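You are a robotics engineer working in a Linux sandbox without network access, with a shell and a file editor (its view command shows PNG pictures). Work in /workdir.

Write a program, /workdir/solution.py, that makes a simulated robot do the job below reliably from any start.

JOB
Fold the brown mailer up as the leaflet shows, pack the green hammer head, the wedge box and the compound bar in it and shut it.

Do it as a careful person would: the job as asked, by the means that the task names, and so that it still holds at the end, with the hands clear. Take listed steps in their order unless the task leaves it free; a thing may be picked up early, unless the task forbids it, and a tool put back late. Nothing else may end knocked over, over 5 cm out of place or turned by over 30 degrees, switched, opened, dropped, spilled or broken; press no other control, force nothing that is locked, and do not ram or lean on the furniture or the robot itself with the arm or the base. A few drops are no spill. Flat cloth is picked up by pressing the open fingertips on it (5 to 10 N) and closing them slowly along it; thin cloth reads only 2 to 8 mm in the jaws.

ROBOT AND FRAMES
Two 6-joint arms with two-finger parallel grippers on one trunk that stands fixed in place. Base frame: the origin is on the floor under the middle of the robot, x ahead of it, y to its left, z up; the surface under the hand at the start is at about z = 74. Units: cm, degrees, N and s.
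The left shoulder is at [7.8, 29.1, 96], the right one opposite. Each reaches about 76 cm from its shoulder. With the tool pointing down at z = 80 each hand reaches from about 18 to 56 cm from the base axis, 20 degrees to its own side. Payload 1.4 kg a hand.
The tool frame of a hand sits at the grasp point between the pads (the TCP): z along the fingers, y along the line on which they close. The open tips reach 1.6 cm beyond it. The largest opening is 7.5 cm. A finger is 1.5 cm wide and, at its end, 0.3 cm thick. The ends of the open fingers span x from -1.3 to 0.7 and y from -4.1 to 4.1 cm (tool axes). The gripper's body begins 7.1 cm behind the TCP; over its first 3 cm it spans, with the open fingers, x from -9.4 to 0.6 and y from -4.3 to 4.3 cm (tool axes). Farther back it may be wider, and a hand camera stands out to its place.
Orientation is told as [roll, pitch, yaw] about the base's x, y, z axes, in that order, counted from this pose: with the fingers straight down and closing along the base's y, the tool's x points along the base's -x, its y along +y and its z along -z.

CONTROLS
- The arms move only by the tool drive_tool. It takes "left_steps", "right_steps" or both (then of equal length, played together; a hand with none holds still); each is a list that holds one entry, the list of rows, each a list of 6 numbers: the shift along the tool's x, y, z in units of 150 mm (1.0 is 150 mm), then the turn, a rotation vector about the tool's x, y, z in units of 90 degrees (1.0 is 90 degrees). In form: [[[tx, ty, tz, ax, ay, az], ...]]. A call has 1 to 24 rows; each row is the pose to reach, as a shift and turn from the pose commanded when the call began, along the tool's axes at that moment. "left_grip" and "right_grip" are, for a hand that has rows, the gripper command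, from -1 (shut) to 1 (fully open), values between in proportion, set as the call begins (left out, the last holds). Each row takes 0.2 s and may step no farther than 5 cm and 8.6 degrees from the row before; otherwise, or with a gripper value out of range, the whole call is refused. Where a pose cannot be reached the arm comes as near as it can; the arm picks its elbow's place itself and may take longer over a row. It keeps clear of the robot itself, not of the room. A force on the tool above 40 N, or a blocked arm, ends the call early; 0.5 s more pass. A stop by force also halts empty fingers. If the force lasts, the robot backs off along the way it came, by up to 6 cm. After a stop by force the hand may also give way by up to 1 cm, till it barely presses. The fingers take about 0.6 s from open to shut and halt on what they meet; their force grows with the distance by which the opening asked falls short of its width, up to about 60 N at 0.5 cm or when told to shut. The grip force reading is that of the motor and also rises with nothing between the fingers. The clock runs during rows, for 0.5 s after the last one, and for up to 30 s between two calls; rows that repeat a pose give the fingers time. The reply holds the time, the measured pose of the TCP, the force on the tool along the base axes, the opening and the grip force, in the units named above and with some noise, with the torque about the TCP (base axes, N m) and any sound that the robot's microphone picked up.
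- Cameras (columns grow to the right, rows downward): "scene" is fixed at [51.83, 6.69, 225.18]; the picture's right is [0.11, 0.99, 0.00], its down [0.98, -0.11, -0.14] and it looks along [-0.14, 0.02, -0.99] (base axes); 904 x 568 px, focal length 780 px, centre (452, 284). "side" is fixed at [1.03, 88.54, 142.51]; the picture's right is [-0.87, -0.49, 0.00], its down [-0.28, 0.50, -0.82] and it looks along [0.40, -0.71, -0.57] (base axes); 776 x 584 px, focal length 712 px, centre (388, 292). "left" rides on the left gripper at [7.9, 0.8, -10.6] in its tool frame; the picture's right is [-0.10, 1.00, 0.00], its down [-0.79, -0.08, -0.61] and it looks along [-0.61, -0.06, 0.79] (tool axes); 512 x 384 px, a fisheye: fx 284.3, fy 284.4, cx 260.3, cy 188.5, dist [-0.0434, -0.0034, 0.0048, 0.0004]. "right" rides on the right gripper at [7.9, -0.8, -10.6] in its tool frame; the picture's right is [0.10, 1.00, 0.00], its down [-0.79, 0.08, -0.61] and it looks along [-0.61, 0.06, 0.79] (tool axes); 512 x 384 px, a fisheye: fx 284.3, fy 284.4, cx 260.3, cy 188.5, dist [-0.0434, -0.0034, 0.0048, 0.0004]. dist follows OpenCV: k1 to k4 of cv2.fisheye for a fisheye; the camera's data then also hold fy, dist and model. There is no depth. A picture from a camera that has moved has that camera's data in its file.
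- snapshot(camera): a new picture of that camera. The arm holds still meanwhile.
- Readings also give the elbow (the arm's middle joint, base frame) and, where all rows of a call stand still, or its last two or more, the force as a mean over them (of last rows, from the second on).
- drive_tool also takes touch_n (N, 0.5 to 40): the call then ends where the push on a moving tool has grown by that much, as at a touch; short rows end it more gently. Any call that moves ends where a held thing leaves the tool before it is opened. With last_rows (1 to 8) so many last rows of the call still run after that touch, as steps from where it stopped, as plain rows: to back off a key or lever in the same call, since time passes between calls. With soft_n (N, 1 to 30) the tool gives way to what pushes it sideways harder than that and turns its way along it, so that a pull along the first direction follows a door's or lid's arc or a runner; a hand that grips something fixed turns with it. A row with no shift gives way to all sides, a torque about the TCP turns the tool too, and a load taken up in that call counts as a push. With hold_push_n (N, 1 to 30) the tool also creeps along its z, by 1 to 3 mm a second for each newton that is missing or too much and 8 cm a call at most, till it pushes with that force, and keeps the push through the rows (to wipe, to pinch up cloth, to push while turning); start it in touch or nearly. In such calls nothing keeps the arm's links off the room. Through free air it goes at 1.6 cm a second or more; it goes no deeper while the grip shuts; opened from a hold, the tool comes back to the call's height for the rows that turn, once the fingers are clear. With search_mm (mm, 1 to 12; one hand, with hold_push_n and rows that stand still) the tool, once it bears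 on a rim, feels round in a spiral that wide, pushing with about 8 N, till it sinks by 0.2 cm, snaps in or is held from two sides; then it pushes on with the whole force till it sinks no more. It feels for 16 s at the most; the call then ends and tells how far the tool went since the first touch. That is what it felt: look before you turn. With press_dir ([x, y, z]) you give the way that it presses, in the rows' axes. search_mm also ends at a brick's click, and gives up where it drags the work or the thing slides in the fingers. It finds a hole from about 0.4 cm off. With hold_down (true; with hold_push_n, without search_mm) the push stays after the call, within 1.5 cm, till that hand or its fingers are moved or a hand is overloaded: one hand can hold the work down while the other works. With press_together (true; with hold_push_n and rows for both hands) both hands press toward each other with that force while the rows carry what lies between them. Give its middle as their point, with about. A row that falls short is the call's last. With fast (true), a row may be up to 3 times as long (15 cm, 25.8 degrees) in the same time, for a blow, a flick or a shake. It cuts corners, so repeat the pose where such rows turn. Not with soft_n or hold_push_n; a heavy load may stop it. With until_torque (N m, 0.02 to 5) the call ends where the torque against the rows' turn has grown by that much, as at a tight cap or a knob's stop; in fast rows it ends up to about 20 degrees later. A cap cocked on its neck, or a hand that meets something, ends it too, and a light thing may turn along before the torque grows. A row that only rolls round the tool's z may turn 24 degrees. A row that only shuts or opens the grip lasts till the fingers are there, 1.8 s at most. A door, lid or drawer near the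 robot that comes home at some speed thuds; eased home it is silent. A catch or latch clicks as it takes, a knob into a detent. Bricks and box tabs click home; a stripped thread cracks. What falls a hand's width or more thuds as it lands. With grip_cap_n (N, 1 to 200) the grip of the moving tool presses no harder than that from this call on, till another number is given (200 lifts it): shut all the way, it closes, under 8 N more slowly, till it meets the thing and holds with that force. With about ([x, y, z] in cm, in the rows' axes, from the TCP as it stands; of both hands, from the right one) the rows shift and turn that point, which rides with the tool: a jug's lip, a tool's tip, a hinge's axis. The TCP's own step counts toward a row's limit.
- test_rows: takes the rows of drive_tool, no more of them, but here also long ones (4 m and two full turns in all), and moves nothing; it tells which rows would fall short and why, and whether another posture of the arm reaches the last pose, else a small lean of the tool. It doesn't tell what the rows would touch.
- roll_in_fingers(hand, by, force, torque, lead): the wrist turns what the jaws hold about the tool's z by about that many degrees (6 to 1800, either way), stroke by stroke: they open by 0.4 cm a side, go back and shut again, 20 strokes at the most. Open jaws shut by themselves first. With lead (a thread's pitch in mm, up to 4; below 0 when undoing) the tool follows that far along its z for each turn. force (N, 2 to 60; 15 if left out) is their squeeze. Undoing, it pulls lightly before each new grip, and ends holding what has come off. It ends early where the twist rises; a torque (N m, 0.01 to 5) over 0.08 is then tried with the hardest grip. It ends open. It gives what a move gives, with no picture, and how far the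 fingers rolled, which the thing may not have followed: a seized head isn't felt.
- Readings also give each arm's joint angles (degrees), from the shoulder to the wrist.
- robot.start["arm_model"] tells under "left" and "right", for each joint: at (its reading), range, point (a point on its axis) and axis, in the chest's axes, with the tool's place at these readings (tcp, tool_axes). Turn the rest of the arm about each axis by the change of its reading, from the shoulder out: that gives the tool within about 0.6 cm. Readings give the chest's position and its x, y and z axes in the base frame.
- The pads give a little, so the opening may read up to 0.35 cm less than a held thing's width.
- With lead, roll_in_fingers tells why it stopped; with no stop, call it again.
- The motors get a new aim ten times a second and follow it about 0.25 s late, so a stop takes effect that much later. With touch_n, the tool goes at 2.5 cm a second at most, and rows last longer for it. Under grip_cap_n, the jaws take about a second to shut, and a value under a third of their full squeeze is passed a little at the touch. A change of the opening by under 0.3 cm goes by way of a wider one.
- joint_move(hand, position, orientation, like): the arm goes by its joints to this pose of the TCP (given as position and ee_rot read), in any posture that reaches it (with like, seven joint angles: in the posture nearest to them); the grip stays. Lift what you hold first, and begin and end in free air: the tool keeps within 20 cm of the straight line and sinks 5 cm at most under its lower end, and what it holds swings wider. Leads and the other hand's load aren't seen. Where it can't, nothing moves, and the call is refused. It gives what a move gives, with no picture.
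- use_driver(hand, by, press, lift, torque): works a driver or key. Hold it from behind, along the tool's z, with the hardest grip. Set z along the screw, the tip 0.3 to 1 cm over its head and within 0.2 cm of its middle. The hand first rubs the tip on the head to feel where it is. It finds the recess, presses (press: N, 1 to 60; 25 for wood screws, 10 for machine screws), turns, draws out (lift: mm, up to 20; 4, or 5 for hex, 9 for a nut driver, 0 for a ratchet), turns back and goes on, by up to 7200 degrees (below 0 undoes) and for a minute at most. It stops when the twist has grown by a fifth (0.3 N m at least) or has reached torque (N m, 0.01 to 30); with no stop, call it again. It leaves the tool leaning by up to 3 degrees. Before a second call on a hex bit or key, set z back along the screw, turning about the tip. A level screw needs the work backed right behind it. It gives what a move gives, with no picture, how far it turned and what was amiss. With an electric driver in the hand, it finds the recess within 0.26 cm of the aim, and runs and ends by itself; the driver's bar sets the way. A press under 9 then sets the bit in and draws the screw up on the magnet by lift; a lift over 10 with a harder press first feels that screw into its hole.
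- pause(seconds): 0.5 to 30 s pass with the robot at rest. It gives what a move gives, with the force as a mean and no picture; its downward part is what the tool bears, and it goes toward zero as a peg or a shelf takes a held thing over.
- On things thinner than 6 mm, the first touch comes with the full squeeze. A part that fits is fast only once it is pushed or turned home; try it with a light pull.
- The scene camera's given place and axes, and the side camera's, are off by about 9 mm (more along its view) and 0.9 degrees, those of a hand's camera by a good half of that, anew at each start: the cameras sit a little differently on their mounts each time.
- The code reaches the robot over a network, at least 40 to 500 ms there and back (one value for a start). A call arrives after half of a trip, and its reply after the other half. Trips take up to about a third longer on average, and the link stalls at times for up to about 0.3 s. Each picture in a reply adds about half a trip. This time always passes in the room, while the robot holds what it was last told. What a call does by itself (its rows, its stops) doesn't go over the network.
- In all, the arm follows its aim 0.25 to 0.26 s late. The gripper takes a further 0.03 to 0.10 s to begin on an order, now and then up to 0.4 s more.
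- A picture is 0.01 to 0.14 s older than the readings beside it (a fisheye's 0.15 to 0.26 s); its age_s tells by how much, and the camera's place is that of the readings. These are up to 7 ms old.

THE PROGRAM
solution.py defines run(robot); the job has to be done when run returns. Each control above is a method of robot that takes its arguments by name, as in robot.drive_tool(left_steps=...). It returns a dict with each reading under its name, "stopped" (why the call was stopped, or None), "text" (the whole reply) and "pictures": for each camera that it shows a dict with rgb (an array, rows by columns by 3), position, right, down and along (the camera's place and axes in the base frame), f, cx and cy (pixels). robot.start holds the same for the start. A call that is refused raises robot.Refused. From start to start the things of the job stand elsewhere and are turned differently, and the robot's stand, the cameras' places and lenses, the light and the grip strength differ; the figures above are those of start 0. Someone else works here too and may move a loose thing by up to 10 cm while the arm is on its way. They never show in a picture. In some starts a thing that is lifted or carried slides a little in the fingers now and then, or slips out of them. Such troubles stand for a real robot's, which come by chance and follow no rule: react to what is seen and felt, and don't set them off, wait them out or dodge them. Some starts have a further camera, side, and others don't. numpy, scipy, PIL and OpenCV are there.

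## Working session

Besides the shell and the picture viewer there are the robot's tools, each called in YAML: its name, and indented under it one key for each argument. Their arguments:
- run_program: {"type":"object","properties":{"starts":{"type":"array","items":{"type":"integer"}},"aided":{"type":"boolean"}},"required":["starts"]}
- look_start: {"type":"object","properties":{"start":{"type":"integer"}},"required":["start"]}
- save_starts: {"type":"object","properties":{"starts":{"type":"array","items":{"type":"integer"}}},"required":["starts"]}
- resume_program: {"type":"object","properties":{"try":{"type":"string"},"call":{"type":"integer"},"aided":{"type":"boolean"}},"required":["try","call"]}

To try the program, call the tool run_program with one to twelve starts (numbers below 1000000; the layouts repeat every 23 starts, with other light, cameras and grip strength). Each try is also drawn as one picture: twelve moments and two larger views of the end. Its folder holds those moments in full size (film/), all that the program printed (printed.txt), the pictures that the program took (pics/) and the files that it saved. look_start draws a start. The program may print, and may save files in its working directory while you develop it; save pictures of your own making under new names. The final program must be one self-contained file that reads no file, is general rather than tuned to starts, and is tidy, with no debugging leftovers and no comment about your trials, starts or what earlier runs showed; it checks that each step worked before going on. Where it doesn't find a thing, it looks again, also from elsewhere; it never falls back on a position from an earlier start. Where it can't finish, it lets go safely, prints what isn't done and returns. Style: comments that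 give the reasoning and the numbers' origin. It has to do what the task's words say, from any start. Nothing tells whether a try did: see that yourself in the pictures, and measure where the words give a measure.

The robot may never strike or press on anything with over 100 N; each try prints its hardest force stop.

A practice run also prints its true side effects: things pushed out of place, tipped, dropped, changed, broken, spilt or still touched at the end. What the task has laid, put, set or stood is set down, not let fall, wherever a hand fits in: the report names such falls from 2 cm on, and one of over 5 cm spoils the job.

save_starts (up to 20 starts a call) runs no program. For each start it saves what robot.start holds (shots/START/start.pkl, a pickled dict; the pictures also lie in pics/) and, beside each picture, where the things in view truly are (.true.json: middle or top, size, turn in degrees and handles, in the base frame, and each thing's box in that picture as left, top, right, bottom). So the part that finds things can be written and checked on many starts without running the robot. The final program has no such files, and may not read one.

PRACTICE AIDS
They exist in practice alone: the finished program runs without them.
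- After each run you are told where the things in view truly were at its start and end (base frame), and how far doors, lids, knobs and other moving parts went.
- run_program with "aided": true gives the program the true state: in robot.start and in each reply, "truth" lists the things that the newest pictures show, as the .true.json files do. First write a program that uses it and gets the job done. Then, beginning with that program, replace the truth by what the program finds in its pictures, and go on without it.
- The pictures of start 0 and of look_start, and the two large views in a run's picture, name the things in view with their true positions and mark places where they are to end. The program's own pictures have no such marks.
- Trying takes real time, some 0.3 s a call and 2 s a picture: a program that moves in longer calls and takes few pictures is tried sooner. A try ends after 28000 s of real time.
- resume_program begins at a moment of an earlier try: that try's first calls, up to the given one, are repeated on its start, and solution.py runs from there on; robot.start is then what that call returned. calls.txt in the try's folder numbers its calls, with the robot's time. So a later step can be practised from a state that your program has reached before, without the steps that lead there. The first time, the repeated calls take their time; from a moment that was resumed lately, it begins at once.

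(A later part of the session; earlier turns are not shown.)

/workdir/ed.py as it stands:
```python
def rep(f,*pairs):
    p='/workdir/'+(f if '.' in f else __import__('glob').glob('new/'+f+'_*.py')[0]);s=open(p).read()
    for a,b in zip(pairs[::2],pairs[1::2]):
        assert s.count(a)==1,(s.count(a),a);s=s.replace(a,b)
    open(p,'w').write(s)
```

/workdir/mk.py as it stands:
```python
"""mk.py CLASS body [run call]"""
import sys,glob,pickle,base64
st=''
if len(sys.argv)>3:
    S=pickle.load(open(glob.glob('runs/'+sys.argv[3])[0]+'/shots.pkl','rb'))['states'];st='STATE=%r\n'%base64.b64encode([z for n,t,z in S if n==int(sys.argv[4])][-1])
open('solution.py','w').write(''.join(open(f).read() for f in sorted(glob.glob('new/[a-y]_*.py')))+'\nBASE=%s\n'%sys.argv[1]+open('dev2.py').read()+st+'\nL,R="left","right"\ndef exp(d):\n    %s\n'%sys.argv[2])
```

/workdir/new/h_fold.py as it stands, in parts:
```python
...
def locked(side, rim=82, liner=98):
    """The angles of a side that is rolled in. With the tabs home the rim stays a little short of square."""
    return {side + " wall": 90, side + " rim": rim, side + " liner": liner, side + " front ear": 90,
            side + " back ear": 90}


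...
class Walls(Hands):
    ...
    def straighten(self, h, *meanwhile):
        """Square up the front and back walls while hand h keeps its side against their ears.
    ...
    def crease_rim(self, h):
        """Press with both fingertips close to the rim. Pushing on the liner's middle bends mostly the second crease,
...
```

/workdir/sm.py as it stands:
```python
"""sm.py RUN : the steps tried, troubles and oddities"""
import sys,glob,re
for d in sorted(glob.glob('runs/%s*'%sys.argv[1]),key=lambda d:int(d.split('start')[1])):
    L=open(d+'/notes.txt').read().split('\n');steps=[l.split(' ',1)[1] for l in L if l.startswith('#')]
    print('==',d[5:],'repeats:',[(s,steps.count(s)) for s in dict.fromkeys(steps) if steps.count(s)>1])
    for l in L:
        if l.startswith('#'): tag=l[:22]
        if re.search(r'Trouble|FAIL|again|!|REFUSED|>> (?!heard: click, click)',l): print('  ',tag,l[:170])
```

resume_program:
  try: "082_start4004"
  call: 387
  aided: true

```text
start 4004: the program ran to its end; ended at 535 s after 182 calls; force stops 1, the hardest at 40 N; side effects: post box front is still touched; picture: runs/087_start4004/film.png
truly, at the start (base frame, cm): brown mailer middle [44.7, 27.4, 74.1], turned 124.0 degrees; green hammer head middle [39.2, 56.4, 75.1], turned 12.0 degrees; brown mailer inside top [44.3, 27.2, 74.3], turned 124.0 degrees; wedge box middle [36.9, -20.6, 74.9], turned -179.0 degrees; compound bar middle [56.5, -10.0, 74.9], turned 89.0 degrees; brown mailer right back ear middle [29.8, 32.8, 74.1], turned to 0.0 degrees (shut 90.0, open 0.0); brown mailer right lid wing middle [22.4, 26.6, 74.1], turned to 0.0 degrees (shut 90.0, open 0.0); brown mailer right outer wall middle [37.0, 38.8, 74.1], turned to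 0.0 degrees (shut 90.0, open 0.0); brown mailer right wall top middle [35.0, 41.8, 74.1], turned to 0.0 degrees (shut 90.0, open 0.0); brown mailer back wall middle [36.7, 22.1, 74.1], turned to -0.0 degrees (shut 90.0, open 0.0); brown mailer right inner wall middle [33.0, 44.8, 74.1], turned to 0.0 degrees (shut 90.0, open 0.0); brown mailer left lid wing middle [35.5, 7.1, 74.1], turned to 0.0 degrees (shut 90.0, open 0.0); brown mailer lid middle [29.0, 16.9, 74.1], turned to -0.0 degrees (shut 90.0, open 0.0); brown mailer tuck flap middle [21.5, 11.9, 74.1], turned to -0.0 degrees (shut 90.0, open 0.0); brown mailer right front ear middle [45.3, 43.2, 74.1], turned to -0.0 degrees (shut 90.0, open 0.0); brown mailer left back ear middle [44.0, 11.6, 74.1], turned to 0.0 degrees (shut 90.0, open 0.0)
truly, at the end (base frame, cm): brown mailer middle [38.4, -0.5, 74.1], turned -90.0 degrees; green hammer head middle [39.2, 56.4, 75.1], turned 12.0 degrees; brown mailer inside top [38.8, -0.5, 74.3], turned -90.0 degrees; wedge box middle [40.7, -40.1, 74.9], turned 163.0 degrees; compound bar middle [52.7, -40.0, 74.9], turned -12.0 degrees; brown mailer right front ear middle [34.9, -10.5, 77.5], turned to 89.5 degrees (shut 90.0, open 0.0); brown mailer front wall middle [32.1, -0.5, 77.5], turned to 87.0 degrees (shut 90.0, open 0.0); brown mailer right inner wall middle [38.4, -10.1, 77.7], turned to 99.1 degrees (shut 90.0, open 0.0); brown mailer right outer wall middle [38.4, -10.8, 77.5], turned to 89.6 degrees (shut 90.0, open 0.0); brown mailer right wall top middle [38.4, -10.5, 80.9], turned to 80.2 degrees (shut 90.0, open 0.0); brown mailer right back ear middle [42.1, -10.5, 77.6], turned to 89.5 degrees (shut 90.0, open 0.0); brown mailer back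 wall middle [44.8, -0.5, 77.5], turned to 85.9 degrees (shut 90.0, open 0.0); brown mailer left inner wall middle [38.5, 9.2, 77.7], turned to 99.2 degrees (shut 90.0, open 0.0); brown mailer right lid wing middle [45.5, -12.2, 86.9], turned to 0.2 degrees (shut 90.0, open 0.0); brown mailer lid middle [45.5, -0.5, 86.8], turned to 0.3 degrees (shut 90.0, open 0.0); brown mailer left wall top middle [38.4, 9.5, 80.9], turned to 80.1 degrees (shut 90.0, open 0.0)
truly, parts that move: brown mailer right back ear turns from 90 (shut) to 0 (open) degrees: 0 at the start, 0 to 96.3 on the way, 89.5 at the end; brown mailer right lid wing turns from 90 (shut) to 0 (open) degrees: 0 at the start, 0 to 0.2 on the way, 0.2 at the end; brown mailer right outer wall turns from 90 (shut) to 0 (open) degrees: 0 at the start, 0 to 90.5 on the way, 89.6 at the end; brown mailer right wall top turns from 90 (shut) to 0 (open) degrees: 0 at the start, -0.1 to 99.3 on the way, 80.2 at the end; brown mailer back wall turns from 90 (shut) to 0 (open) degrees: -0 at the start, -0 to 90.8 on the way, 85.9 at the end; brown mailer right inner wall turns from 90 (shut) to 0 (open) degrees: 0 at the start, 0 to 106.9 on the way, 99.1 at the end; brown mailer left lid wing turns from 90 (shut) to 0 (open) degrees: 0 at the start, 0 to 1.4 on the way, 1.3 at the end; brown mailer lid turns from 90 (shut) to 0 (open) degrees: -0 at the start, -0 to 2.7 on the way, 0.3 at the end
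  SEE 22 0.97 | t535 38.4 -0.5 -90 Lr=80 Ll=99
```

```bash
cd /workdir && cut -c1-170 runs/087_start4004/notes.txt | grep -v -E "stale|under|  up"
```

```text
  SEE 0 0.87 | t400 38.6 0.7 -89 fr=86 ba=68 Rfe=77 Rbe=76 Lfe=79 Lbe=75
   >> stopped in row 3 (left hand): the force on the tool passed its limit at 40 N (the readings are from after the stop); the commanded pose is now the measured one
  half [-0.2  0.3  0.2] 6.77 | t416 
  free [-0.2  0.3  0.2] 6.77 | t420 
  propped [-0.   0.2  0.3] 0.0 | t425 
  unpropped [-0.3  0.4  0.3] 6.77 | t428 
  SEE 1 0.86 !Rr 71.5 !Rl -0.5 | t429 38.3 1.3 -87 fr=81 ba=82 Rfe=90 Rbe=90 Rw=90 Rr=44 Rl=10
  retaken [-0.4  0.4  0.4] 6.77 | t438 
  narrow [-1.2  0.5  1.1] 2.46 | t439 
  narrow [-1.5  0.5  1. ] 1.38 | t440 
  crease 7 [-0.9  0.5 -0.3] 1.38 | t441  fr=89 Rbe=94 Rr=65
  free [-0.8  0.5 -0.2] 1.38 | t444 
  propped [-0.3 -0.2  0.4] 0.0 | t450 
  meanwhile [-0.5  0.6  0.2] 1.39 | t451  ba=89 li=3 Rbe=90 Rr=99 Rl=2
  meanwhile [-0.5  0.5  0.1] 1.39 | t452 
  unpropped [-0.5  0.5  0.1] 1.39 | t456 
  SEE 5 0.97 !Rr 71.7 | t457 38.1 1.5 -86 fr=87
  retaken [-0.4  0.5  0.1] 1.38 | t465 
  crease 14 [-0.7  0.7  0.3] 1.38 | t466 
  crease 18 [-0.7  0.8  0.4] 1.37 | t467 
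  parted [-0.6  0.6  0.2] 2.77 | t468 
  back [-0.2  0.6  0.5] 2.76 | t469  ba=84 Rr=84 Rl=4
  level [0.  0.7 0.9] 5.98 | t471  Rw=87 Rr=88 Rl=23
  128 [-0.6  1.1  0.7] 4.8 | t474 
  down [-0.4  1.2  0.8] 3.97 | t476 
  shut [-0.1  0.9 -0.2] 0.92 | t478  Rw=90 Rr=73 Rl=107
   >> heard: click, click
  pressed 8 [-0.1  1.  -0.1] 0.94 | t479 
  SEE 12 0.96 | t484 38.3 1.7 -85 li=1 Rr=80 Rl=99
  SEE 13 0.97 | t489 38.4 1.6 -85
  SEE 14 0.95 | t497 38.7 0.1 -90
  half [-0.2  0.3  0.4] 6.84 | t512 
  narrow [-0.8  0.4  0.9] 2.42 | t513 
  narrow [-0.9  0.5  0.9] 1.41 | t514 
  crease 7 [-0.1  0.5 -0.1] 1.42 | t515  Lfe=90 Lbe=90 Lw=90 Lr=84 Ll=6
  crease 14 [-0.1  0.6  0.2] 1.42 | t516  Lr=90
  crease 18 [-0.1  0.7  0.3] 1.41 | t518  Lr=93 Ll=10
  parted [0.  0.5 0.2] 2.83 | t519  Ll=6
  back [0.2 0.4 0.4] 2.82 | t520  Lr=80
  level [0.4 0.5 0.5] 6.05 | t522  Lbe=94 Lw=85 Lr=88 Ll=16
  128 [-0.3  0.5  0.5] 4.88 | t525 
  down [-0.3  1.   0.7] 3.96 | t527 
  shut [ 0.   0.9 -0.3] 0.91 | t528  Lbe=90 Lw=90 Lr=72 Ll=108
   >> heard: click, click
  pressed 8 [ 0.   1.  -0.3] 0.92 | t530 
  SEE 22 0.97 | t535 38.4 -0.5 -90 Lr=80 Ll=99
```

```bash
cd /workdir && cat > /tmp/e1.py <<'EOF'
from ed import rep
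rep('h', '''                self.straighten(h)
                self.crease_rim(h)''', '''                self.crease_rim(h)''', 'locked(h, 72, 10)', 'locked(h, 85, 8)')
EOF
PYTHONPATH=. python3 /tmp/e1.py; 
python3 mk.py Folder "d.job()"
```

```text
(no output)
```

run_program:
  starts: [2002,4004,10,22,3003,9009]
  aided: true

```text
start 2002: the program ran to its end; ended at 754 s after 666 calls; force stops 0; side effects: none; picture: runs/088_start2002/film.png
truly, at the start (base frame, cm): brown mailer middle [46.7, -17.4, 74.1], turned -21.0 degrees; green hammer head middle [33.3, 12.6, 75.1], turned -33.0 degrees; brown mailer inside top [46.9, -17.0, 74.3], turned -21.0 degrees; wedge box middle [31.7, -34.7, 74.9], turned 81.0 degrees; compound bar middle [39.8, -48.7, 74.9], turned -13.0 degrees; brown mailer left inner wall middle [27.1, -10.0, 74.1], turned to 0.0 degrees (shut 90.0, open 0.0); brown mailer left wall top middle [30.4, -11.2, 74.1], turned to 0.0 degrees (shut 90.0, open 0.0); brown mailer left back ear middle [38.1, -4.1, 74.1], turned to 0.0 degrees (shut 90.0, open 0.0); brown mailer left outer wall middle [33.9, -12.5, 74.1], turned to 0.0 degrees (shut 90.0, open 0.0); brown mailer front wall middle [43.4, -26.2, 74.1], turned to 0.0 degrees (shut 90.0, open 0.0); brown mailer left lid wing middle [42.4, 4.5, 74.1], turned to 0.0 degrees (shut 90.0, open 0.0); brown mailer left front ear middle [31.5, -21.6, 74.1], turned to -0.0 degrees (shut 90.0, open 0.0); brown mailer right front ear middle [55.4, -30.6, 74.1], turned to -0.0 degrees (shut 90.0, open 0.0); brown mailer back wall middle [50.1, -8.4, 74.1], turned to -0.0 degrees (shut 90.0, open 0.0); brown mailer lid middle [53.4, 0.3, 74.1], turned to -0.0 degrees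 (shut 90.0, open 0.0); brown mailer right outer wall middle [59.5, -22.2, 74.1], turned to 0.0 degrees (shut 90.0, open 0.0)
truly, at the end (base frame, cm): brown mailer right wall top middle [38.1, -10.5, 80.9], turned to 81.9 degrees (shut 90.0, open 0.0); brown mailer left wall top middle [38.0, 9.5, 80.9], turned to 81.6 degrees (shut 90.0, open 0.0); brown mailer right front ear middle [34.5, -10.6, 77.5], turned to 89.5 degrees (shut 90.0, open 0.0); brown mailer right outer wall middle [38.1, -10.9, 77.5], turned to 89.6 degrees (shut 90.0, open 0.0); brown mailer right inner wall middle [38.1, -10.2, 77.6], turned to 97.4 degrees (shut 90.0, open 0.0); brown mailer left front ear middle [34.4, 9.5, 77.5], turned to 89.5 degrees (shut 90.0, open 0.0); brown mailer left outer wall middle [38.0, 9.8, 77.5], turned to 89.6 degrees (shut 90.0, open 0.0); brown mailer left inner wall middle [38.0, 9.1, 77.6], turned to 97.7 degrees (shut 90.0, open 0.0); brown mailer lid middle [38.0, -0.5, 80.6], turned to 91.1 degrees (shut 90.0, open 0.0); brown mailer front wall middle [31.7, -0.6, 77.5], turned to 86.9 degrees (shut 90.0, open 0.0); brown mailer tuck flap middle [32.1, -0.5, 77.4], turned to 88.5 degrees (shut 90.0, open 0.0); brown mailer back wall middle [44.1, -0.5, 77.5], turned to 91.1 degrees (shut 90.0, open 0.0)
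truly, parts that move: brown mailer left inner wall turns from 90 (shut) to 0 (open) degrees: 0 at the start, 0 to 108.9 on the way, 97.7 at the end; brown mailer left wall top turns from 90 (shut) to 0 (open) degrees: 0 at the start, -0.1 to 97.6 on the way, 81.6 at the end; brown mailer left back ear turns from 90 (shut) to 0 (open) degrees: 0 at the start, -11.6 to 141.8 on the way, 89.6 at the end; brown mailer left outer wall turns from 90 (shut) to 0 (open) degrees: 0 at the start, -0.1 to 90.4 on the way, 89.6 at the end; brown mailer front wall turns from 90 (shut) to 0 (open) degrees: 0 at the start, 0 to 139.3 on the way, 86.9 at the end; brown mailer left lid wing turns from 90 (shut) to 0 (open) degrees: 0 at the start, 0 to 172 on the way, 96 at the end; brown mailer left front ear turns from 90 (shut) to 0 (open) degrees: -0 at the start, -3.9 to 151.7 on the way, 89.5 at the end; brown mailer right front ear turns from 90 (shut) to 0 (open) degrees: -0 at the start, -3.9 to 151.1 on the way, 89.5 at the end
  SEE 84 0.94 | t753 38 -0.5 -90 ba=91 li=91 fl=88

start 4004: the program ran to its end; ended at 741 s after 702 calls; force stops 0; side effects: none; picture: runs/088_start4004/film.png
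truly, at the start (base frame, cm): brown mailer middle [44.7, 27.4, 74.1], turned 124.0 degrees; green hammer head middle [39.2, 56.4, 75.1], turned 12.0 degrees; brown mailer inside top [44.3, 27.2, 74.3], turned 124.0 degrees; wedge box middle [36.9, -20.6, 74.9], turned -179.0 degrees; compound bar middle [56.5, -10.0, 74.9], turned 89.0 degrees; brown mailer right back ear middle [29.8, 32.8, 74.1], turned to 0.0 degrees (shut 90.0, open 0.0); brown mailer right lid wing middle [22.4, 26.6, 74.1], turned to 0.0 degrees (shut 90.0, open 0.0); brown mailer right outer wall middle [37.0, 38.8, 74.1], turned to 0.0 degrees (shut 90.0, open 0.0); brown mailer right wall top middle [35.0, 41.8, 74.1], turned to 0.0 degrees (shut 90.0, open 0.0); brown mailer back wall middle [36.7, 22.1, 74.1], turned to -0.0 degrees (shut 90.0, open 0.0); brown mailer right inner wall middle [33.0, 44.8, 74.1], turned to 0.0 degrees (shut 90.0, open 0.0); brown mailer left lid wing middle [35.5, 7.1, 74.1], turned to 0.0 degrees (shut 90.0, open 0.0); brown mailer lid middle [29.0, 16.9, 74.1], turned to -0.0 degrees (shut 90.0, open 0.0); brown mailer tuck flap middle [21.5, 11.9, 74.1], turned to -0.0 degrees (shut 90.0, open 0.0); brown mailer right front ear middle [45.3, 43.2, 74.1], turned to -0.0 degrees (shut 90.0, open 0.0); brown mailer left back ear middle [44.0, 11.6, 74.1], turned to 0.0 degrees (shut 90.0, open 0.0)
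truly, at the end (base frame, cm): brown mailer right wall top middle [38.6, -10.9, 80.9], turned to 80.5 degrees (shut 90.0, open 0.0); brown mailer left wall top middle [38.3, 9.2, 80.9], turned to 81.4 degrees (shut 90.0, open 0.0); brown mailer right front ear middle [35.1, -10.9, 77.5], turned to 89.5 degrees (shut 90.0, open 0.0); brown mailer right outer wall middle [38.6, -11.2, 77.5], turned to 89.7 degrees (shut 90.0, open 0.0); brown mailer right inner wall middle [38.6, -10.5, 77.7], turned to 98.8 degrees (shut 90.0, open 0.0); brown mailer right lid wing middle [38.7, -10.0, 78.1], turned to 89.9 degrees (shut 90.0, open 0.0); brown mailer left front ear middle [34.7, 9.1, 77.5], turned to 89.5 degrees (shut 90.0, open 0.0); brown mailer left outer wall middle [38.3, 9.5, 77.5], turned to 89.6 degrees (shut 90.0, open 0.0); brown mailer left inner wall middle [38.3, 8.8, 77.7], turned to 97.9 degrees (shut 90.0, open 0.0); brown mailer left lid wing middle [38.3, 8.3, 78.1], turned to 91.1 degrees (shut 90.0, open 0.0); brown mailer lid middle [38.5, -0.8, 80.6], turned to 91.1 degrees (shut 90.0, open 0.0); brown mailer front wall middle [32.1, -1.0, 77.5], turned to 86.9 degrees (shut 90.0, open 0.0); brown mailer tuck flap middle [32.5, -0.9, 77.4], turned to 88.5 degrees (shut 90.0, open 0.0); brown mailer back wall middle [44.5, -0.7, 77.5], turned to 91.1 degrees (shut 90.0, open 0.0)
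truly, parts that move: brown mailer right back ear turns from 90 (shut) to 0 (open) degrees: 0 at the start, -7 to 144.5 on the way, 89.6 at the end; brown mailer right lid wing turns from 90 (shut) to 0 (open) degrees: 0 at the start, 0 to 171.7 on the way, 89.9 at the end; brown mailer right outer wall turns from 90 (shut) to 0 (open) degrees: 0 at the start, 0 to 90.6 on the way, 89.7 at the end; brown mailer right wall top turns from 90 (shut) to 0 (open) degrees: 0 at the start, -0.1 to 91.8 on the way, 80.5 at the end; brown mailer back wall turns from 90 (shut) to 0 (open) degrees: -0 at the start, -0.1 to 139.8 on the way, 91.1 at the end; brown mailer right inner wall turns from 90 (shut) to 0 (open) degrees: 0 at the start, 0 to 105.5 on the way, 98.8 at the end; brown mailer left lid wing turns from 90 (shut) to 0 (open) degrees: 0 at the start, -0.1 to 172 on the way, 91.1 at the end; brown mailer lid turns from 90 (shut) to 0 (open) degrees: -0 at the start, -2 to 91.1 on the way, 91.1 at the end
  SEE 87 0.98 !fl 95.9 | t741 38.4 -0.8 -89 ba=91 li=91 fl=88

start 10: the program ran to its end; ended at 787 s after 671 calls; force stops 1, the hardest at 40 N; side effects: none; picture: runs/088_start10/film.png
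truly, at the start (base frame, cm): brown mailer middle [45.4, -4.0, 74.1], turned -86.0 degrees; green hammer head middle [52.4, 30.5, 75.1], turned -176.0 degrees; brown mailer inside top [45.8, -4.0, 74.3], turned -86.0 degrees; wedge box middle [43.5, -36.4, 74.9], turned -125.0 degrees; compound bar middle [70.1, -34.7, 74.9], turned -15.0 degrees; brown mailer right front ear middle [37.0, -17.4, 74.1], turned to -0.0 degrees (shut 90.0, open 0.0); brown mailer right inner wall middle [47.0, -25.0, 74.1], turned to 0.0 degrees (shut 90.0, open 0.0); brown mailer right wall top middle [46.7, -21.4, 74.1], turned to 0.0 degrees (shut 90.0, open 0.0); brown mailer right outer wall middle [46.5, -17.7, 74.1], turned to 0.0 degrees (shut 90.0, open 0.0); brown mailer front wall middle [36.0, -4.7, 74.1], turned to 0.0 degrees (shut 90.0, open 0.0); brown mailer right back ear middle [55.7, -16.0, 74.1], turned to 0.0 degrees (shut 90.0, open 0.0); brown mailer back wall middle [54.9, -3.3, 74.1], turned to -0.0 degrees (shut 90.0, open 0.0); brown mailer right lid wing middle [65.2, -14.3, 74.1], turned to 0.0 degrees (shut 90.0, open 0.0); brown mailer left inner wall middle [43.9, 16.9, 74.1], turned to 0.0 degrees (shut 90.0, open 0.0); brown mailer left front ear middle [35.1, 8.0, 74.1], turned to -0.0 degrees (shut 90.0, open 0.0); brown mailer left wall top middle [44.1, 13.3, 74.1], turned to 0.0 degrees (shut 90.0, open 0.0)
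truly, at the end (base frame, cm): brown mailer left wall top middle [38.4, 10.0, 80.9], turned to 80.7 degrees (shut 90.0, open 0.0); brown mailer right wall top middle [38.8, -10.0, 80.9], turned to 80.3 degrees (shut 90.0, open 0.0); brown mailer right front ear middle [35.2, -10.1, 77.5], turned to 89.5 degrees (shut 90.0, open 0.0); brown mailer left front ear middle [34.8, 9.9, 77.5], turned to 89.5 degrees (shut 90.0, open 0.0); brown mailer left outer wall middle [38.4, 10.3, 77.5], turned to 89.7 degrees (shut 90.0, open 0.0); brown mailer right outer wall middle [38.8, -10.4, 77.5], turned to 89.7 degrees (shut 90.0, open 0.0); brown mailer left inner wall middle [38.4, 9.6, 77.7], turned to 98.6 degrees (shut 90.0, open 0.0); brown mailer right inner wall middle [38.8, -9.7, 77.7], turned to 99.0 degrees (shut 90.0, open 0.0); brown mailer lid middle [38.6, 0.0, 80.6], turned to 91.1 degrees (shut 90.0, open 0.0); brown mailer front wall middle [32.2, -0.1, 77.5], turned to 86.3 degrees (shut 90.0, open 0.0); brown mailer tuck flap middle [32.7, -0.1, 77.4], turned to 88.5 degrees (shut 90.0, open 0.0); brown mailer back wall middle [44.7, 0.1, 77.5], turned to 91.1 degrees (shut 90.0, open 0.0)
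truly, parts that move: brown mailer right front ear turns from 90 (shut) to 0 (open) degrees: -0 at the start, -3.9 to 150.1 on the way, 89.5 at the end; brown mailer right inner wall turns from 90 (shut) to 0 (open) degrees: 0 at the start, 0 to 110.1 on the way, 99 at the end; brown mailer right wall top turns from 90 (shut) to 0 (open) degrees: 0 at the start, -0.2 to 91 on the way, 80.3 at the end; brown mailer right outer wall turns from 90 (shut) to 0 (open) degrees: 0 at the start, 0 to 91 on the way, 89.7 at the end; brown mailer front wall turns from 90 (shut) to 0 (open) degrees: 0 at the start, 0 to 139.3 on the way, 86.3 at the end; brown mailer right back ear turns from 90 (shut) to 0 (open) degrees: 0 at the start, -10.8 to 141.1 on the way, 89.5 at the end; brown mailer back wall turns from 90 (shut) to 0 (open) degrees: -0 at the start, -0.1 to 141.9 on the way, 91.1 at the end; brown mailer right lid wing turns from 90 (shut) to 0 (open) degrees: 0 at the start, 0 to 172 on the way, 89.9 at the end
  SEE 80 0.88 | t786 38.6 0 -89 ba=91 li=91 fl=88

start 22: the program ran to its end; ended at 812 s after 735 calls; force stops 0; side effects: none; picture: runs/088_start22/film.png
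truly, at the start (base frame, cm): brown mailer middle [32.6, 18.2, 74.1], turned -125.0 degrees; green hammer head middle [46.8, 49.6, 75.1], turned -29.0 degrees; brown mailer inside top [32.9, 18.0, 74.3], turned -125.0 degrees; wedge box middle [27.3, -20.2, 74.9], turned -135.0 degrees; compound bar middle [56.7, -9.2, 74.9], turned -151.0 degrees; brown mailer left front ear middle [32.1, 34.0, 74.1], turned to -0.0 degrees (shut 90.0, open 0.0); brown mailer left wall top middle [42.5, 32.5, 74.1], turned to 0.0 degrees (shut 90.0, open 0.0); brown mailer left outer wall middle [40.4, 29.5, 74.1], turned to 0.0 degrees (shut 90.0, open 0.0); brown mailer right inner wall middle [20.6, 0.9, 74.1], turned to 0.0 degrees (shut 90.0, open 0.0); brown mailer right back ear middle [33.0, 2.4, 74.1], turned to 0.0 degrees (shut 90.0, open 0.0); brown mailer right wall top middle [22.7, 3.9, 74.1], turned to 0.0 degrees (shut 90.0, open 0.0); brown mailer left inner wall middle [44.5, 35.5, 74.1], turned to 0.0 degrees (shut 90.0, open 0.0); brown mailer right outer wall middle [24.8, 6.9, 74.1], turned to 0.0 degrees (shut 90.0, open 0.0); brown mailer right lid wing middle [41.5, -2.2, 74.1], turned to 0.0 degrees (shut 90.0, open 0.0); brown mailer front wall middle [24.8, 23.6, 74.1], turned to 0.0 degrees (shut 90.0, open 0.0); brown mailer left back ear middle [47.5, 23.4, 74.1], turned to 0.0 degrees (shut 90.0, open 0.0)
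truly, at the end (base frame, cm): brown mailer middle [38.5, 0.9, 74.1], turned -88.0 degrees; brown mailer left wall top middle [38.2, 10.9, 80.9], turned to 81.8 degrees (shut 90.0, open 0.0); brown mailer right wall top middle [38.8, -9.1, 80.9], turned to 77.5 degrees (shut 90.0, open 0.0); brown mailer left front ear middle [34.6, 10.8, 77.5], turned to 89.5 degrees (shut 90.0, open 0.0); brown mailer left outer wall middle [38.2, 11.3, 77.5], turned to 89.6 degrees (shut 90.0, open 0.0); brown mailer right front ear middle [35.2, -9.2, 77.5], turned to 89.5 degrees (shut 90.0, open 0.0); brown mailer left inner wall middle [38.2, 10.6, 77.6], turned to 97.5 degrees (shut 90.0, open 0.0); brown mailer right outer wall middle [38.8, -9.4, 77.5], turned to 89.7 degrees (shut 90.0, open 0.0); brown mailer right inner wall middle [38.8, -8.7, 77.7], turned to 101.7 degrees (shut 90.0, open 0.0); brown mailer right lid wing middle [38.8, -8.2, 78.1], turned to 90.6 degrees (shut 90.0, open 0.0); brown mailer lid middle [38.5, 0.9, 80.6], turned to 91.1 degrees (shut 90.0, open 0.0); brown mailer front wall middle [32.1, 0.7, 77.5], turned to 86.3 degrees (shut 90.0, open 0.0); brown mailer tuck flap middle [32.6, 0.8, 77.4], turned to 88.5 degrees (shut 90.0, open 0.0); brown mailer back wall middle [44.6, 1.1, 77.5], turned to 91.1 degrees (shut 90.0, open 0.0)
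truly, parts that move: brown mailer left front ear turns from 90 (shut) to 0 (open) degrees: -0 at the start, -3.7 to 151 on the way, 89.5 at the end; brown mailer left wall top turns from 90 (shut) to 0 (open) degrees: 0 at the start, -0.1 to 100 on the way, 81.8 at the end; brown mailer left outer wall turns from 90 (shut) to 0 (open) degrees: 0 at the start, -0.1 to 90.4 on the way, 89.6 at the end; brown mailer right inner wall turns from 90 (shut) to 0 (open) degrees: 0 at the start, 0 to 110.7 on the way, 101.7 at the end; brown mailer right back ear turns from 90 (shut) to 0 (open) degrees: 0 at the start, -10.5 to 143.6 on the way, 89.5 at the end; brown mailer right wall top turns from 90 (shut) to 0 (open) degrees: 0 at the start, -0.1 to 80 on the way, 77.5 at the end; brown mailer left inner wall turns from 90 (shut) to 0 (open) degrees: 0 at the start, 0 to 107.9 on the way, 97.5 at the end; brown mailer right outer wall turns from 90 (shut) to 0 (open) degrees: 0 at the start, 0 to 92.4 on the way, 89.7 at the end
  SEE 89 0.98 | t811 38.5 0.9 -88 li=91 fl=88 Ll=98

start 3003: the program ran to its end; ended at 666 s after 591 calls; force stops 0; side effects: none; picture: runs/088_start3003/film.png
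truly, at the start (base frame, cm): brown mailer middle [38.8, -6.9, 74.1], turned -86.0 degrees; green hammer head middle [44.2, 27.2, 75.1], turned -168.0 degrees; brown mailer inside top [39.2, -6.9, 74.3], turned -86.0 degrees; wedge box middle [50.4, -40.8, 74.9], turned 160.0 degrees; compound bar middle [60.4, -31.4, 74.9], turned -178.0 degrees; brown mailer left front ear middle [28.6, 5.2, 74.1], turned to -0.0 degrees (shut 90.0, open 0.0); brown mailer front wall middle [29.3, -7.5, 74.1], turned to 0.0 degrees (shut 90.0, open 0.0); brown mailer left outer wall middle [37.9, 6.7, 74.1], turned to 0.0 degrees (shut 90.0, open 0.0); brown mailer left wall top middle [37.7, 10.4, 74.1], turned to 0.0 degrees (shut 90.0, open 0.0); brown mailer left inner wall middle [37.5, 14.0, 74.1], turned to 0.0 degrees (shut 90.0, open 0.0); brown mailer left back ear middle [47.3, 6.4, 74.1], turned to 0.0 degrees (shut 90.0, open 0.0); brown mailer right front ear middle [30.2, -20.3, 74.1], turned to -0.0 degrees (shut 90.0, open 0.0); brown mailer back wall middle [48.3, -6.4, 74.1], turned to -0.0 degrees (shut 90.0, open 0.0); brown mailer right outer wall middle [39.6, -20.6, 74.1], turned to 0.0 degrees (shut 90.0, open 0.0); brown mailer right wall top middle [39.9, -24.3, 74.1], turned to 0.0 degrees (shut 90.0, open 0.0); brown mailer left lid wing middle [56.9, 5.9, 74.1], turned to 0.0 degrees (shut 90.0, open 0.0)
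truly, at the end (base frame, cm): brown mailer middle [36.7, -0.3, 74.1], turned -91.0 degrees; green hammer head middle [36.2, 4.5, 75.4], turned -91.0 degrees; brown mailer inside top [37.1, -0.3, 74.3], turned -91.0 degrees; brown mailer left wall top middle [36.8, 9.7, 80.9], turned to 82.0 degrees (shut 90.0, open 0.0); brown mailer right wall top middle [36.6, -10.3, 80.9], turned to 81.8 degrees (shut 90.0, open 0.0); brown mailer left front ear middle [33.2, 9.7, 77.5], turned to 89.5 degrees (shut 90.0, open 0.0); brown mailer right front ear middle [32.9, -10.3, 77.5], turned to 89.5 degrees (shut 90.0, open 0.0); brown mailer left outer wall middle [36.8, 10.0, 77.5], turned to 89.6 degrees (shut 90.0, open 0.0); brown mailer right outer wall middle [36.6, -10.7, 77.5], turned to 89.6 degrees (shut 90.0, open 0.0); brown mailer left inner wall middle [36.8, 9.3, 77.6], turned to 97.3 degrees (shut 90.0, open 0.0); brown mailer right inner wall middle [36.6, -9.9, 77.6], turned to 97.5 degrees (shut 90.0, open 0.0); brown mailer left lid wing middle [36.8, 8.7, 78.1], turned to 93.8 degrees (shut 90.0, open 0.0); brown mailer left back ear middle [40.1, 9.7, 77.3], turned to 89.6 degrees (shut 90.0, open 0.0); brown mailer right back ear middle [39.9, -10.4, 77.3], turned to 89.6 degrees (shut 90.0, open 0.0); brown mailer lid middle [36.7, -0.3, 80.6], turned to 91.1 degrees (shut 90.0, open 0.0); brown mailer front wall middle [30.3, -0.2, 77.5], turned to 86.2 degrees (shut 90.0, open 0.0)
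truly, parts that move: brown mailer left front ear turns from 90 (shut) to 0 (open) degrees: -0 at the start, -3.9 to 151.2 on the way, 89.5 at the end; brown mailer front wall turns from 90 (shut) to 0 (open) degrees: 0 at the start, 0 to 139.4 on the way, 86.2 at the end; brown mailer left outer wall turns from 90 (shut) to 0 (open) degrees: 0 at the start, -0.1 to 90.4 on the way, 89.6 at the end; brown mailer left wall top turns from 90 (shut) to 0 (open) degrees: 0 at the start, -0.1 to 96.2 on the way, 82 at the end; brown mailer left inner wall turns from 90 (shut) to 0 (open) degrees: 0 at the start, 0 to 102.8 on the way, 97.3 at the end; brown mailer left back ear turns from 90 (shut) to 0 (open) degrees: 0 at the start, -10 to 144.2 on the way, 89.6 at the end; brown mailer right front ear turns from 90 (shut) to 0 (open) degrees: -0 at the start, -3.9 to 148.2 on the way, 89.5 at the end; brown mailer back wall turns from 90 (shut) to 0 (open) degrees: -0 at the start, -0.1 to 141.5 on the way, 91.1 at the end
  SEE 78 0.98 | t665 36.7 -0.3 -91 li=91

start 9009: the program ran to its end; ended at 928 s after 635 calls; force stops 0; side effects: none; picture: runs/088_start9009/film.png
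truly, at the start (base frame, cm): brown mailer middle [36.6, -7.8, 74.1], turned -101.0 degrees; green hammer head middle [31.5, 29.5, 75.1], turned 26.0 degrees; brown mailer inside top [37.0, -7.9, 74.3], turned -101.0 degrees; wedge box middle [47.1, -33.7, 74.9], turned 126.0 degrees; compound bar middle [34.7, -41.2, 74.9], turned -51.0 degrees; brown mailer left front ear middle [29.8, 6.5, 74.1], turned to -0.0 degrees (shut 90.0, open 0.0); brown mailer front wall middle [27.3, -6.0, 74.1], turned to 0.0 degrees (shut 90.0, open 0.0); brown mailer left outer wall middle [39.2, 5.6, 74.1], turned to 0.0 degrees (shut 90.0, open 0.0); brown mailer left wall top middle [39.9, 9.2, 74.1], turned to 0.0 degrees (shut 90.0, open 0.0); brown mailer right wall top middle [33.4, -24.9, 74.1], turned to 0.0 degrees (shut 90.0, open 0.0); brown mailer right outer wall middle [34.0, -21.3, 74.1], turned to 0.0 degrees (shut 90.0, open 0.0); brown mailer right inner wall middle [32.7, -28.5, 74.1], turned to 0.0 degrees (shut 90.0, open 0.0); brown mailer right front ear middle [25.0, -18.6, 74.1], turned to -0.0 degrees (shut 90.0, open 0.0); brown mailer left inner wall middle [40.6, 12.8, 74.1], turned to 0.0 degrees (shut 90.0, open 0.0); brown mailer right back ear middle [43.4, -22.1, 74.1], turned to 0.0 degrees (shut 90.0, open 0.0); brown mailer left back ear middle [48.2, 2.9, 74.1], turned to 0.0 degrees (shut 90.0, open 0.0)
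truly, at the end (base frame, cm): brown mailer right wall top middle [38.5, -10.8, 80.9], turned to 81.0 degrees (shut 90.0, open 0.0); brown mailer left wall top middle [38.7, 9.2, 80.9], turned to 81.6 degrees (shut 90.0, open 0.0); brown mailer right outer wall middle [38.4, -11.1, 77.5], turned to 89.7 degrees (shut 90.0, open 0.0); brown mailer right front ear middle [34.9, -10.7, 77.5], turned to 89.5 degrees (shut 90.0, open 0.0); brown mailer right inner wall middle [38.5, -10.4, 77.7], turned to 98.3 degrees (shut 90.0, open 0.0); brown mailer left front ear middle [35.1, 9.3, 77.5], turned to 89.5 degrees (shut 90.0, open 0.0); brown mailer left outer wall middle [38.7, 9.6, 77.5], turned to 89.6 degrees (shut 90.0, open 0.0); brown mailer left inner wall middle [38.7, 8.9, 77.6], turned to 97.7 degrees (shut 90.0, open 0.0); brown mailer lid middle [38.6, -0.8, 80.6], turned to 91.1 degrees (shut 90.0, open 0.0); brown mailer front wall middle [32.2, -0.7, 77.5], turned to 86.6 degrees (shut 90.0, open 0.0); brown mailer tuck flap middle [32.7, -0.7, 77.4], turned to 88.5 degrees (shut 90.0, open 0.0); brown mailer back wall middle [44.7, -0.9, 77.5], turned to 91.1 degrees (shut 90.0, open 0.0); leaflet middle [70.6, 32.3, 87.3], turned -102.0 degrees
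truly, parts that move: brown mailer left front ear turns from 90 (shut) to 0 (open) degrees: -0 at the start, -4.2 to 153 on the way, 89.5 at the end; brown mailer front wall turns from 90 (shut) to 0 (open) degrees: 0 at the start, 0 to 139.9 on the way, 86.6 at the end; brown mailer left outer wall turns from 90 (shut) to 0 (open) degrees: 0 at the start, -0.1 to 90.4 on the way, 89.6 at the end; brown mailer left wall top turns from 90 (shut) to 0 (open) degrees: 0 at the start, -0.2 to 96.7 on the way, 81.6 at the end; brown mailer right wall top turns from 90 (shut) to 0 (open) degrees: 0 at the start, -0.1 to 92.5 on the way, 81 at the end; brown mailer right outer wall turns from 90 (shut) to 0 (open) degrees: 0 at the start, -0.1 to 92.3 on the way, 89.7 at the end; brown mailer right inner wall turns from 90 (shut) to 0 (open) degrees: 0 at the start, 0 to 100.5 on the way, 98.3 at the end; brown mailer right front ear turns from 90 (shut) to 0 (open) degrees: -0 at the start, -4.2 to 148.7 on the way, 89.5 at the end
  SEE 80 0.96 | t926 38.6 -0.8 -91 ba=91 li=91 fl=88
```

```bash
cd /workdir; python3 sm.py 088 | grep -v " SEE "; for f in runs/088*/notes.txt; do echo $f; awk '/lock_side/{p=1} /pack /{p=0} p' $f | grep -E "^#|crease 18|click|pressed|level|Rr=|Lr=|rim " | cut -c1-130; done
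```

```text
== 088_start10 repeats: [('lock_side', 3)]
   #401 lock_side    >> left hand out of reach, approached as far as the arm can: row 1 (row 1: the arm can't take that pose from this posture; short by 0.0 cm and 3.0 degrees)
   #401 lock_side    >> stopped (right hand): the force on the tool passed its limit at 40 N (the readings are from after the stop); the commanded pose is now the measured one
   #401 lock_side Trouble with the step 'lock the second side': stopped (right hand): the force on the tool passed its limit at 40 N (the readings are from after the stop); the commanded p
== 088_start22 repeats: [('lock_side', 4)]
== 088_start2002 repeats: [('lock_side', 2), ('pack compound bar', 2)]
   #67 set_aside wedge bo Trouble with the step 'clear the wedge box away': the fingers closed to 0.0 cm on the wedge box.
   #507 pack compound bar    >> stopped in row 8 (right hand): the held thing left the tool; the commanded pose is now the measured one
   #507 pack compound bar Trouble with the step 'pack the compound bar': stopped in row 8 (right hand): the held thing left the tool; the commanded pose is now the measured one.
   #544 fold_wing left    >> stopped in row 4 (left hand): the held thing left the tool; the commanded pose is now the measured one
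== 088_start3003 repeats: [('lock_side', 2)]
== 088_start4004 repeats: [('set_aside compound bar', 2), ('lock_side', 2)]
   #71 set_aside compound    >> stopped in row 10 (right hand): the held thing left the tool; the commanded pose is now the measured one
   #71 set_aside compound Trouble with the step 'clear the compound bar away': stopped in row 10 (right hand): the held thing left the tool; the commanded pose is now the measured one.
== 088_start9009 repeats: [('lock_side', 2)]
runs/088_start10/notes.txt
#347 lock_side
  SEE 54 0.9 !Rfe 89.7 !Rbe 86.1 !Rw 106.7 !Rr 92.6 | t428 37 1.7 -81 fr=82 ba=83 Rfe=97 Rbe=96 Rw=91 Rr=78 Rl=8
  crease 18 [-0.1  0.8  0.1] 1.44 | t439 
  level [0.5 0.5 0.5] 6.05 | t442 
  pressed 8 [ 0.1  1.  -0.1] 0.91 | t451 
   >> heard: click, click
  pressed 14 [0.1 1.1 0.1] 0.91 | t452 
#401 lock_side
  SEE 56 0.94 | t462 37.1 1.8 -81 Rr=80
  crease 18 [-0.1  0.4  0.4] 1.4 | t495 
  level [0.5 0.3 0.4] 6.0 | t498 
  SEE 58 0.9 !Lfe 89.8 !Lbe 90.2 !Lr 92.5 !Ll 17.9 | t519 38.1 -0.2 -89 Lfe=83 Lbe=84 Lw=50 Lr=54 Ll=58
#456 lock_side
   >> heard: click, click
  pressed 8 [-0.1  0.9 -0.4] 0.91 | t545 
  SEE 61 0.89 | t557 38.4 0 -89 Lbe=90 Lw=90 Lr=80
runs/088_start2002/notes.txt
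#360 lock_side
  SEE 57 0.87 | t432 36.8 1.8 -81 ba=84 Rfe=90 Rbe=90 Rw=90 Rr=82 Rl=8
  crease 18 [-0.5  0.7  0.3] 1.4 | t442 
  level [0.2 0.7 0.8] 6.01 | t446 
   >> heard: click, click
#412 lock_side
  crease 18 [-0.2  0.6  0.4] 1.42 | t493 
  level [0.3 0.4 0.5] 6.01 | t496 
  pressed 8 [-0.   0.7 -0.6] 0.88 | t504 
  pressed 14 [-0.   0.7 -0.5] 0.89 | t505 
   >> heard: click, click
  pressed 20 [-0.2  0.9 -0.1] 0.94 | t506 
  SEE 61 0.95 | t511 37.6 -0.8 -91 Lfe=90 Lr=81 Ll=99
runs/088_start22/notes.txt
#351 lock_side
  SEE 56 0.67 !fr 92.1 !Rfe 89.9 !Rbe 88.5 !Rw 124.3 !Rr 91.6 !Rl 42.4 !x 35.8 !ya -81.3 | t412 36.6 2.2 -79 fr=80 ba=80 Rfe=103 R
  crease 18 [-0.5 -0.2  0.1] 1.41 | t423 
  level [0.3 0.3 0.5] 6.01 | t426 
  pressed 8 [-0.4  1.2 -0. ] 0.93 | t435 
  pressed 14 [-0.4  1.2  0.3] 0.93 | t435 
  pressed 20 [-0.5  1.4  0.6] 0.94 | t437 
#410 lock_side
  SEE 61 0.85 !Rfe 90.0 !Lw 123.2 !Lr 82.4 | t494 38.4 -0.8 -90 ba=89 Rfe=83 Lfe=90 Lbe=90 Lw=90 Lr=95 Ll=7
  crease 18 [-0.1  0.4  0.6] 1.42 | t505 
  level [0.5 0.5 0.6] 6.0 | t508 
  pressed 8 [-0.1  0.7 -0.5] 0.87 | t516 
  pressed 14 [-0.1  0.7 -0.4] 0.87 | t516 
  pressed 20 [-0.3  0.9 -0.1] 0.88 | t517 
  SEE 62 0.92 !Rfe 90.0 !Rbe 90.0 !Rr 59.6 !Rl 96.1 | t523 38.6 -0.8 -89 fr=88 ba=84 Rbe=80 Rw=45 Rr=44 Rl=63 Ll=100
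  on rim [-0.1 -0.3 -0.1] 0.01 | t527 
   >> heard: click, click
  rim 8 [-0.2 -0.   0.5] 0.01 | t528 
#487 lock_side
  SEE 64 0.92 !Rfe 91.9 !Rbe 89.9 !Rr 51.8 !Rl 96.0 | t537 38.7 -0.7 -90 Lr=80
  pressed 8 [-0.2  1.  -0.3] 0.88 | t562 
  pressed 14 [-0.2  1.1 -0.1] 0.87 | t563 
  pressed 20 [-0.3  1.4  0.1] 0.88 | t564 
#527 lock_side
  pressed 8 [-0.2  1.1  0.2] 0.93 | t589 
   >> heard: click, click
  pressed 14 [-0.2  1.2  0.9] 0.94 | t590 
  SEE 69 0.93 !fr 102.2 | t595 38.2 1.1 -89 Rfe=90 Rr=79 Rl=100
runs/088_start3003/notes.txt
#322 lock_side
  SEE 53 0.82 !Rfe 88.5 !Rbe 89.7 !Rw 107.7 !Rr 96.0 | t381 36.3 1.6 -84 fr=79 ba=84 Rfe=103 Rbe=102 Rw=92 Rr=73 Rl=8
  crease 18 [-0.2  0.5 -0.1] 1.45 | t391 
  level [0.5 0.5 0.7] 6.07 | t394 
   >> heard: click, click
  pressed 8 [ 0.   0.8 -0.4] 0.94 | t402 
#372 lock_side
  SEE 55 0.94 | t412 36.4 1.5 -84 Rr=81
  crease 18 [-0.8  0.5  0. ] 1.45 | t440 
  level [-0.2  0.4  0.9] 6.05 | t444 
   >> heard: click, click
  pressed 8 [-0.1  0.6 -0.3] 0.96 | t451 
  SEE 58 0.92 | t461 36.7 -0.2 -91 Lbe=90 Lw=90 Lr=81
runs/088_start4004/notes.txt
#403 lock_side
  SEE 62 0.91 !Rw 115.4 !Rr 84.1 | t450 37.2 2.4 -80 fr=84 ba=84 Rfe=90 Rbe=90 Rw=90 Rr=77 Rl=9
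  crease 18 [-0.5  0.3  0.3] 1.41 | t460 
  level [0.3 0.6 0.6] 6.01 | t463 
  pressed 8 [-0.1  1.2 -0.2] 0.87 | t471 
  pressed 14 [-0.1  1.2 -0.1] 0.87 | t471 
  pressed 20 [-0.2  1.6  0.2] 0.87 | t472 
  on rim [ 0.1 -0.  -0.2] 0.0 | t481 
  rim 8 [-0.1  0.   0.3] 0.0 | t482 
   >> heard: click, click
  rim 14 [-0.2  0.1  0.5] 0.0 | t483 
#468 lock_side
  SEE 65 0.97 | t490 37.5 2.4 -79 Rr=81
  crease 18 [0.  0.6 0.3] 1.44 | t519 
  level [0.4 0.4 0.3] 6.07 | t522 
   >> heard: click, click
  pressed 8 [ 0.   0.9 -0.4] 0.92 | t530 
  SEE 67 0.96 | t534 38.1 -0.6 -90 ba=86 Lfe=90 Lr=80 Ll=99
runs/088_start9009/notes.txt
#349 lock_side
  SEE 56 0.9 !Rfe 87.4 !Rbe 84.9 !Rw 115.0 !Rr 83.4 !Lfe 76.8 | t539 38.2 1.8 -84 fr=81 ba=82 Rfe=103 Rbe=104 Rw=92 Rr=76 Rl=5
  crease 18 [-0.5  0.6  0.2] 1.36 | t554 
  level [0.3 0.6 0.9] 6.01 | t558 
   >> heard: click, click
#401 lock_side
  SEE 58 0.97 !Lfe 77.1 | t581 38.3 1.8 -85 Rw=90 Rr=80
  crease 18 [-0.2  0.8  0.4] 1.44 | t622 
  level [0.1 0.6 0.7] 6.01 | t626 
   >> heard: click, click
  pressed 8 [ 0.1  1.1 -0.2] 0.92 | t636 
  SEE 60 0.95 | t642 38.6 -0.7 -90 ba=86 Lfe=90 Lr=81 Ll=99
```

```bash
cd /workdir && sed -n 185,216p new/f_eyes.py; grep -n "def fit" -A52 new/e_view.py | head -120; awk '/#401/{p=1} /#456/{p=0} p' runs/088_start10/notes.txt | cut -c1-150
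```

```text
                             for some in (views[:len(self.fixed)], self.shoot(*self.fixed)))
            if max(abs(before[k] - after[k]) for k in POSE) > 0.4:
                del self.sightings[known:]
                continue
            good = [s.view.name for s, stray in zip(self.sightings, self.adjust()) if stray < 40]
            self.note("calibrated", len(self.sightings), *map(good.count, self.mount))
            self.trusted = [name for name in self.mount if name in good]
            if min(map(good.count, SIGN)) >= 5:
                return
        raise Trouble("the hand cameras do not find the flat mailer")

    def expect(self, angles):
        """Announce the angles at which a move should leave some creases."""
        self.unsure = {**{name: self.box[name] for name in angles}, **self.unsure}
        self.fast = {name: angle for name, angle in self.fast.items() if name not in angles}
        self.box.update(angles)

    def read_box(self, views):
        """Fit the model to the views: (share of its outline that is found, box). The coarse fit starts both from
        what is expected and from how things were before, in case the move did nothing. The back wall is always in
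        doubt, since it sways with the lid on it."""
        patches = [view.patches(self.centre) for view in views]
        loose = [name for name in NAMES[1:] if name not in self.fast]
        unsure = [name for name in loose if name in self.unsure or name == "back"]
        starts = [{**self.box, **self.fast}, {**self.box, **self.unsure, **self.fast}][:1 + (len(self.unsure) > 1)]
        box = min((fit_panels(patches, start, self.box, loose, unsure) for start in starts), key=lambda fit: fit[0])[1]
        box = fit_edges(views, box,
                        {"x": 0.6, "y": 0.6, "yaw": 1.5, **{name: 6 if name in unsure else 2 for name in NAMES[1:]}})
        found = np.concatenate([((m.quality > 0.2) & (abs(m.offset) < 2))[m.outer]
                                for m in (view.match(box, 3) for view in views)])
        return found.sum() / (len(found) + 5), box

178:def fit_panels(patches, box, expected, loose, unsure):
179-    """A coarse fit with a wide reach: (cost, box). The pose and the `loose` creases walk downhill in ever finer
180-    steps, and the `unsure` ones are tried over their whole range. A small price per degree keeps a crease that no
181-    camera sees where it is expected."""
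182-
183-    def cost(trial):
184-        return blotches(patches, trial) + sum(min(abs(trial[k] - expected[k]) / (2 if k in unsure else 1), 25)
185-                                              for k in loose)
186-
187-    def vary(key, values):
188-        nonlocal box, least
189-        better = False
190-        for trial in [{**box, key: value} for value in values]:
191-            if (value := cost(trial)) < least:
192-                box, least, better = trial, value, True
193-        return better
194-
195-    least = cost(box)
196-    for scale, nudged, swept in ((2, [], []), (0.5, [], unsure), (0.7, loose, unsure), (0.25, loose, [])):
197-        steps = {**POSE, **dict.fromkeys(nudged, 8)}
198-        while any([vary(k, box[k] + vec(-scale, scale) * steps[k]) for k in steps]):
199-            pass
200-        for key in swept:
201-            vary(key, np.arange(0.0, 121, 12))
202-    return least, box
203-
204-
205:def fit_edges(views, box, doubt, reaches=(6, 4, 3)):
206-    """A fine fit to the edges by robust least squares. `doubt` names the free quantities and how far each may be
207-    off; the edges are matched anew for each of the narrowing `reaches`."""
208-    keys, scale, expected = list(doubt), np.array(list(doubt.values()), float), box
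209-    for reach in reaches:
210-        matches = [view.match(box, reach) for view in views]
211-
212-        def misfit(trial):
213-            return np.concatenate([view.misfit(trial, match) for view, match in zip(views, matches)])
214-
215-        error = misfit(box)
216-        trust = np.concatenate([m.quality * np.where(m.outer, 1, 0.3) for m in matches])
217-        J = np.stack([(misfit({**box, k: box[k] + 0.01 * doubt[k]}) - error) / 0.01 for k in keys], 1)
218-        strain = np.array([box[k] - expected[k] for k in keys]) / scale
219-        change = np.zeros(len(keys))
220-        for width in reach * vec(0.6, 0.4, 0.3, 0.25, 0.25):
221-            # Neighbouring edge points err together, so five of them count as one.
222-            weight = 0.2 * trust / (1 + ((error + J @ change) / width) ** 2) ** 2
223-            change = -np.linalg.solve(J.T * weight @ J + np.eye(len(keys)), J.T * weight @ error + strain)
224-        box = {**box, **{k: box[k] + d for k, d in zip(keys, change * scale)}}
225-    return box
#401 lock_side
  SEE 56 0.94 | t462 37.1 1.8 -81 Rr=80
  SEE 57 0.81 | t473 38.2 -0.2 -89 Rbe=90
  under [-0.2  0.1  0.2] 0.02 | t480 
  up [ 0.4  0.1 -0.1] 6.77 | t486 
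  half [-0.2  0.2  0.2] 6.78 | t489 
  narrow [-0.8  0.3  0.9] 2.49 | t490 
  narrow [-0.8  0.4  0.9] 1.4 | t492 
  crease 7 [-0.1  0.4 -0. ] 1.41 | t493 
  crease 14 [-0.1  0.4  0.3] 1.4 | t494 
  crease 18 [-0.1  0.4  0.4] 1.4 | t495 
  parted [0.1 0.4 0.2] 2.84 | t496 
  back [0.2 0.2 0.2] 2.82 | t497 
  level [0.5 0.3 0.4] 6.0 | t498 
  128 [-0.4  0.4  0.7] 4.84 | t502 
  down [-0.2  0.7  0.5] 4.06 | t504 
  shut [ 0.7  0.7 -0.6] 2.04 | t506 
   >> left hand out of reach, approached as far as the arm can: row 1 (row 1: the arm can't take that pose from this posture; short by 0.0 cm and 3.0 
   >> stopped (right hand): the force on the tool passed its limit at 40 N (the readings are from after the stop); the commanded pose is now the measu
Trouble with the step 'lock the second side': stopped (right hand): the force on the tool passed its limit at 40 N (the readings are from after the st
  SEE 58 0.9 !Lfe 89.8 !Lbe 90.2 !Lr 92.5 !Ll 17.9 | t519 38.1 -0.2 -89 Lfe=83 Lbe=84 Lw=50 Lr=54 Ll=58
```

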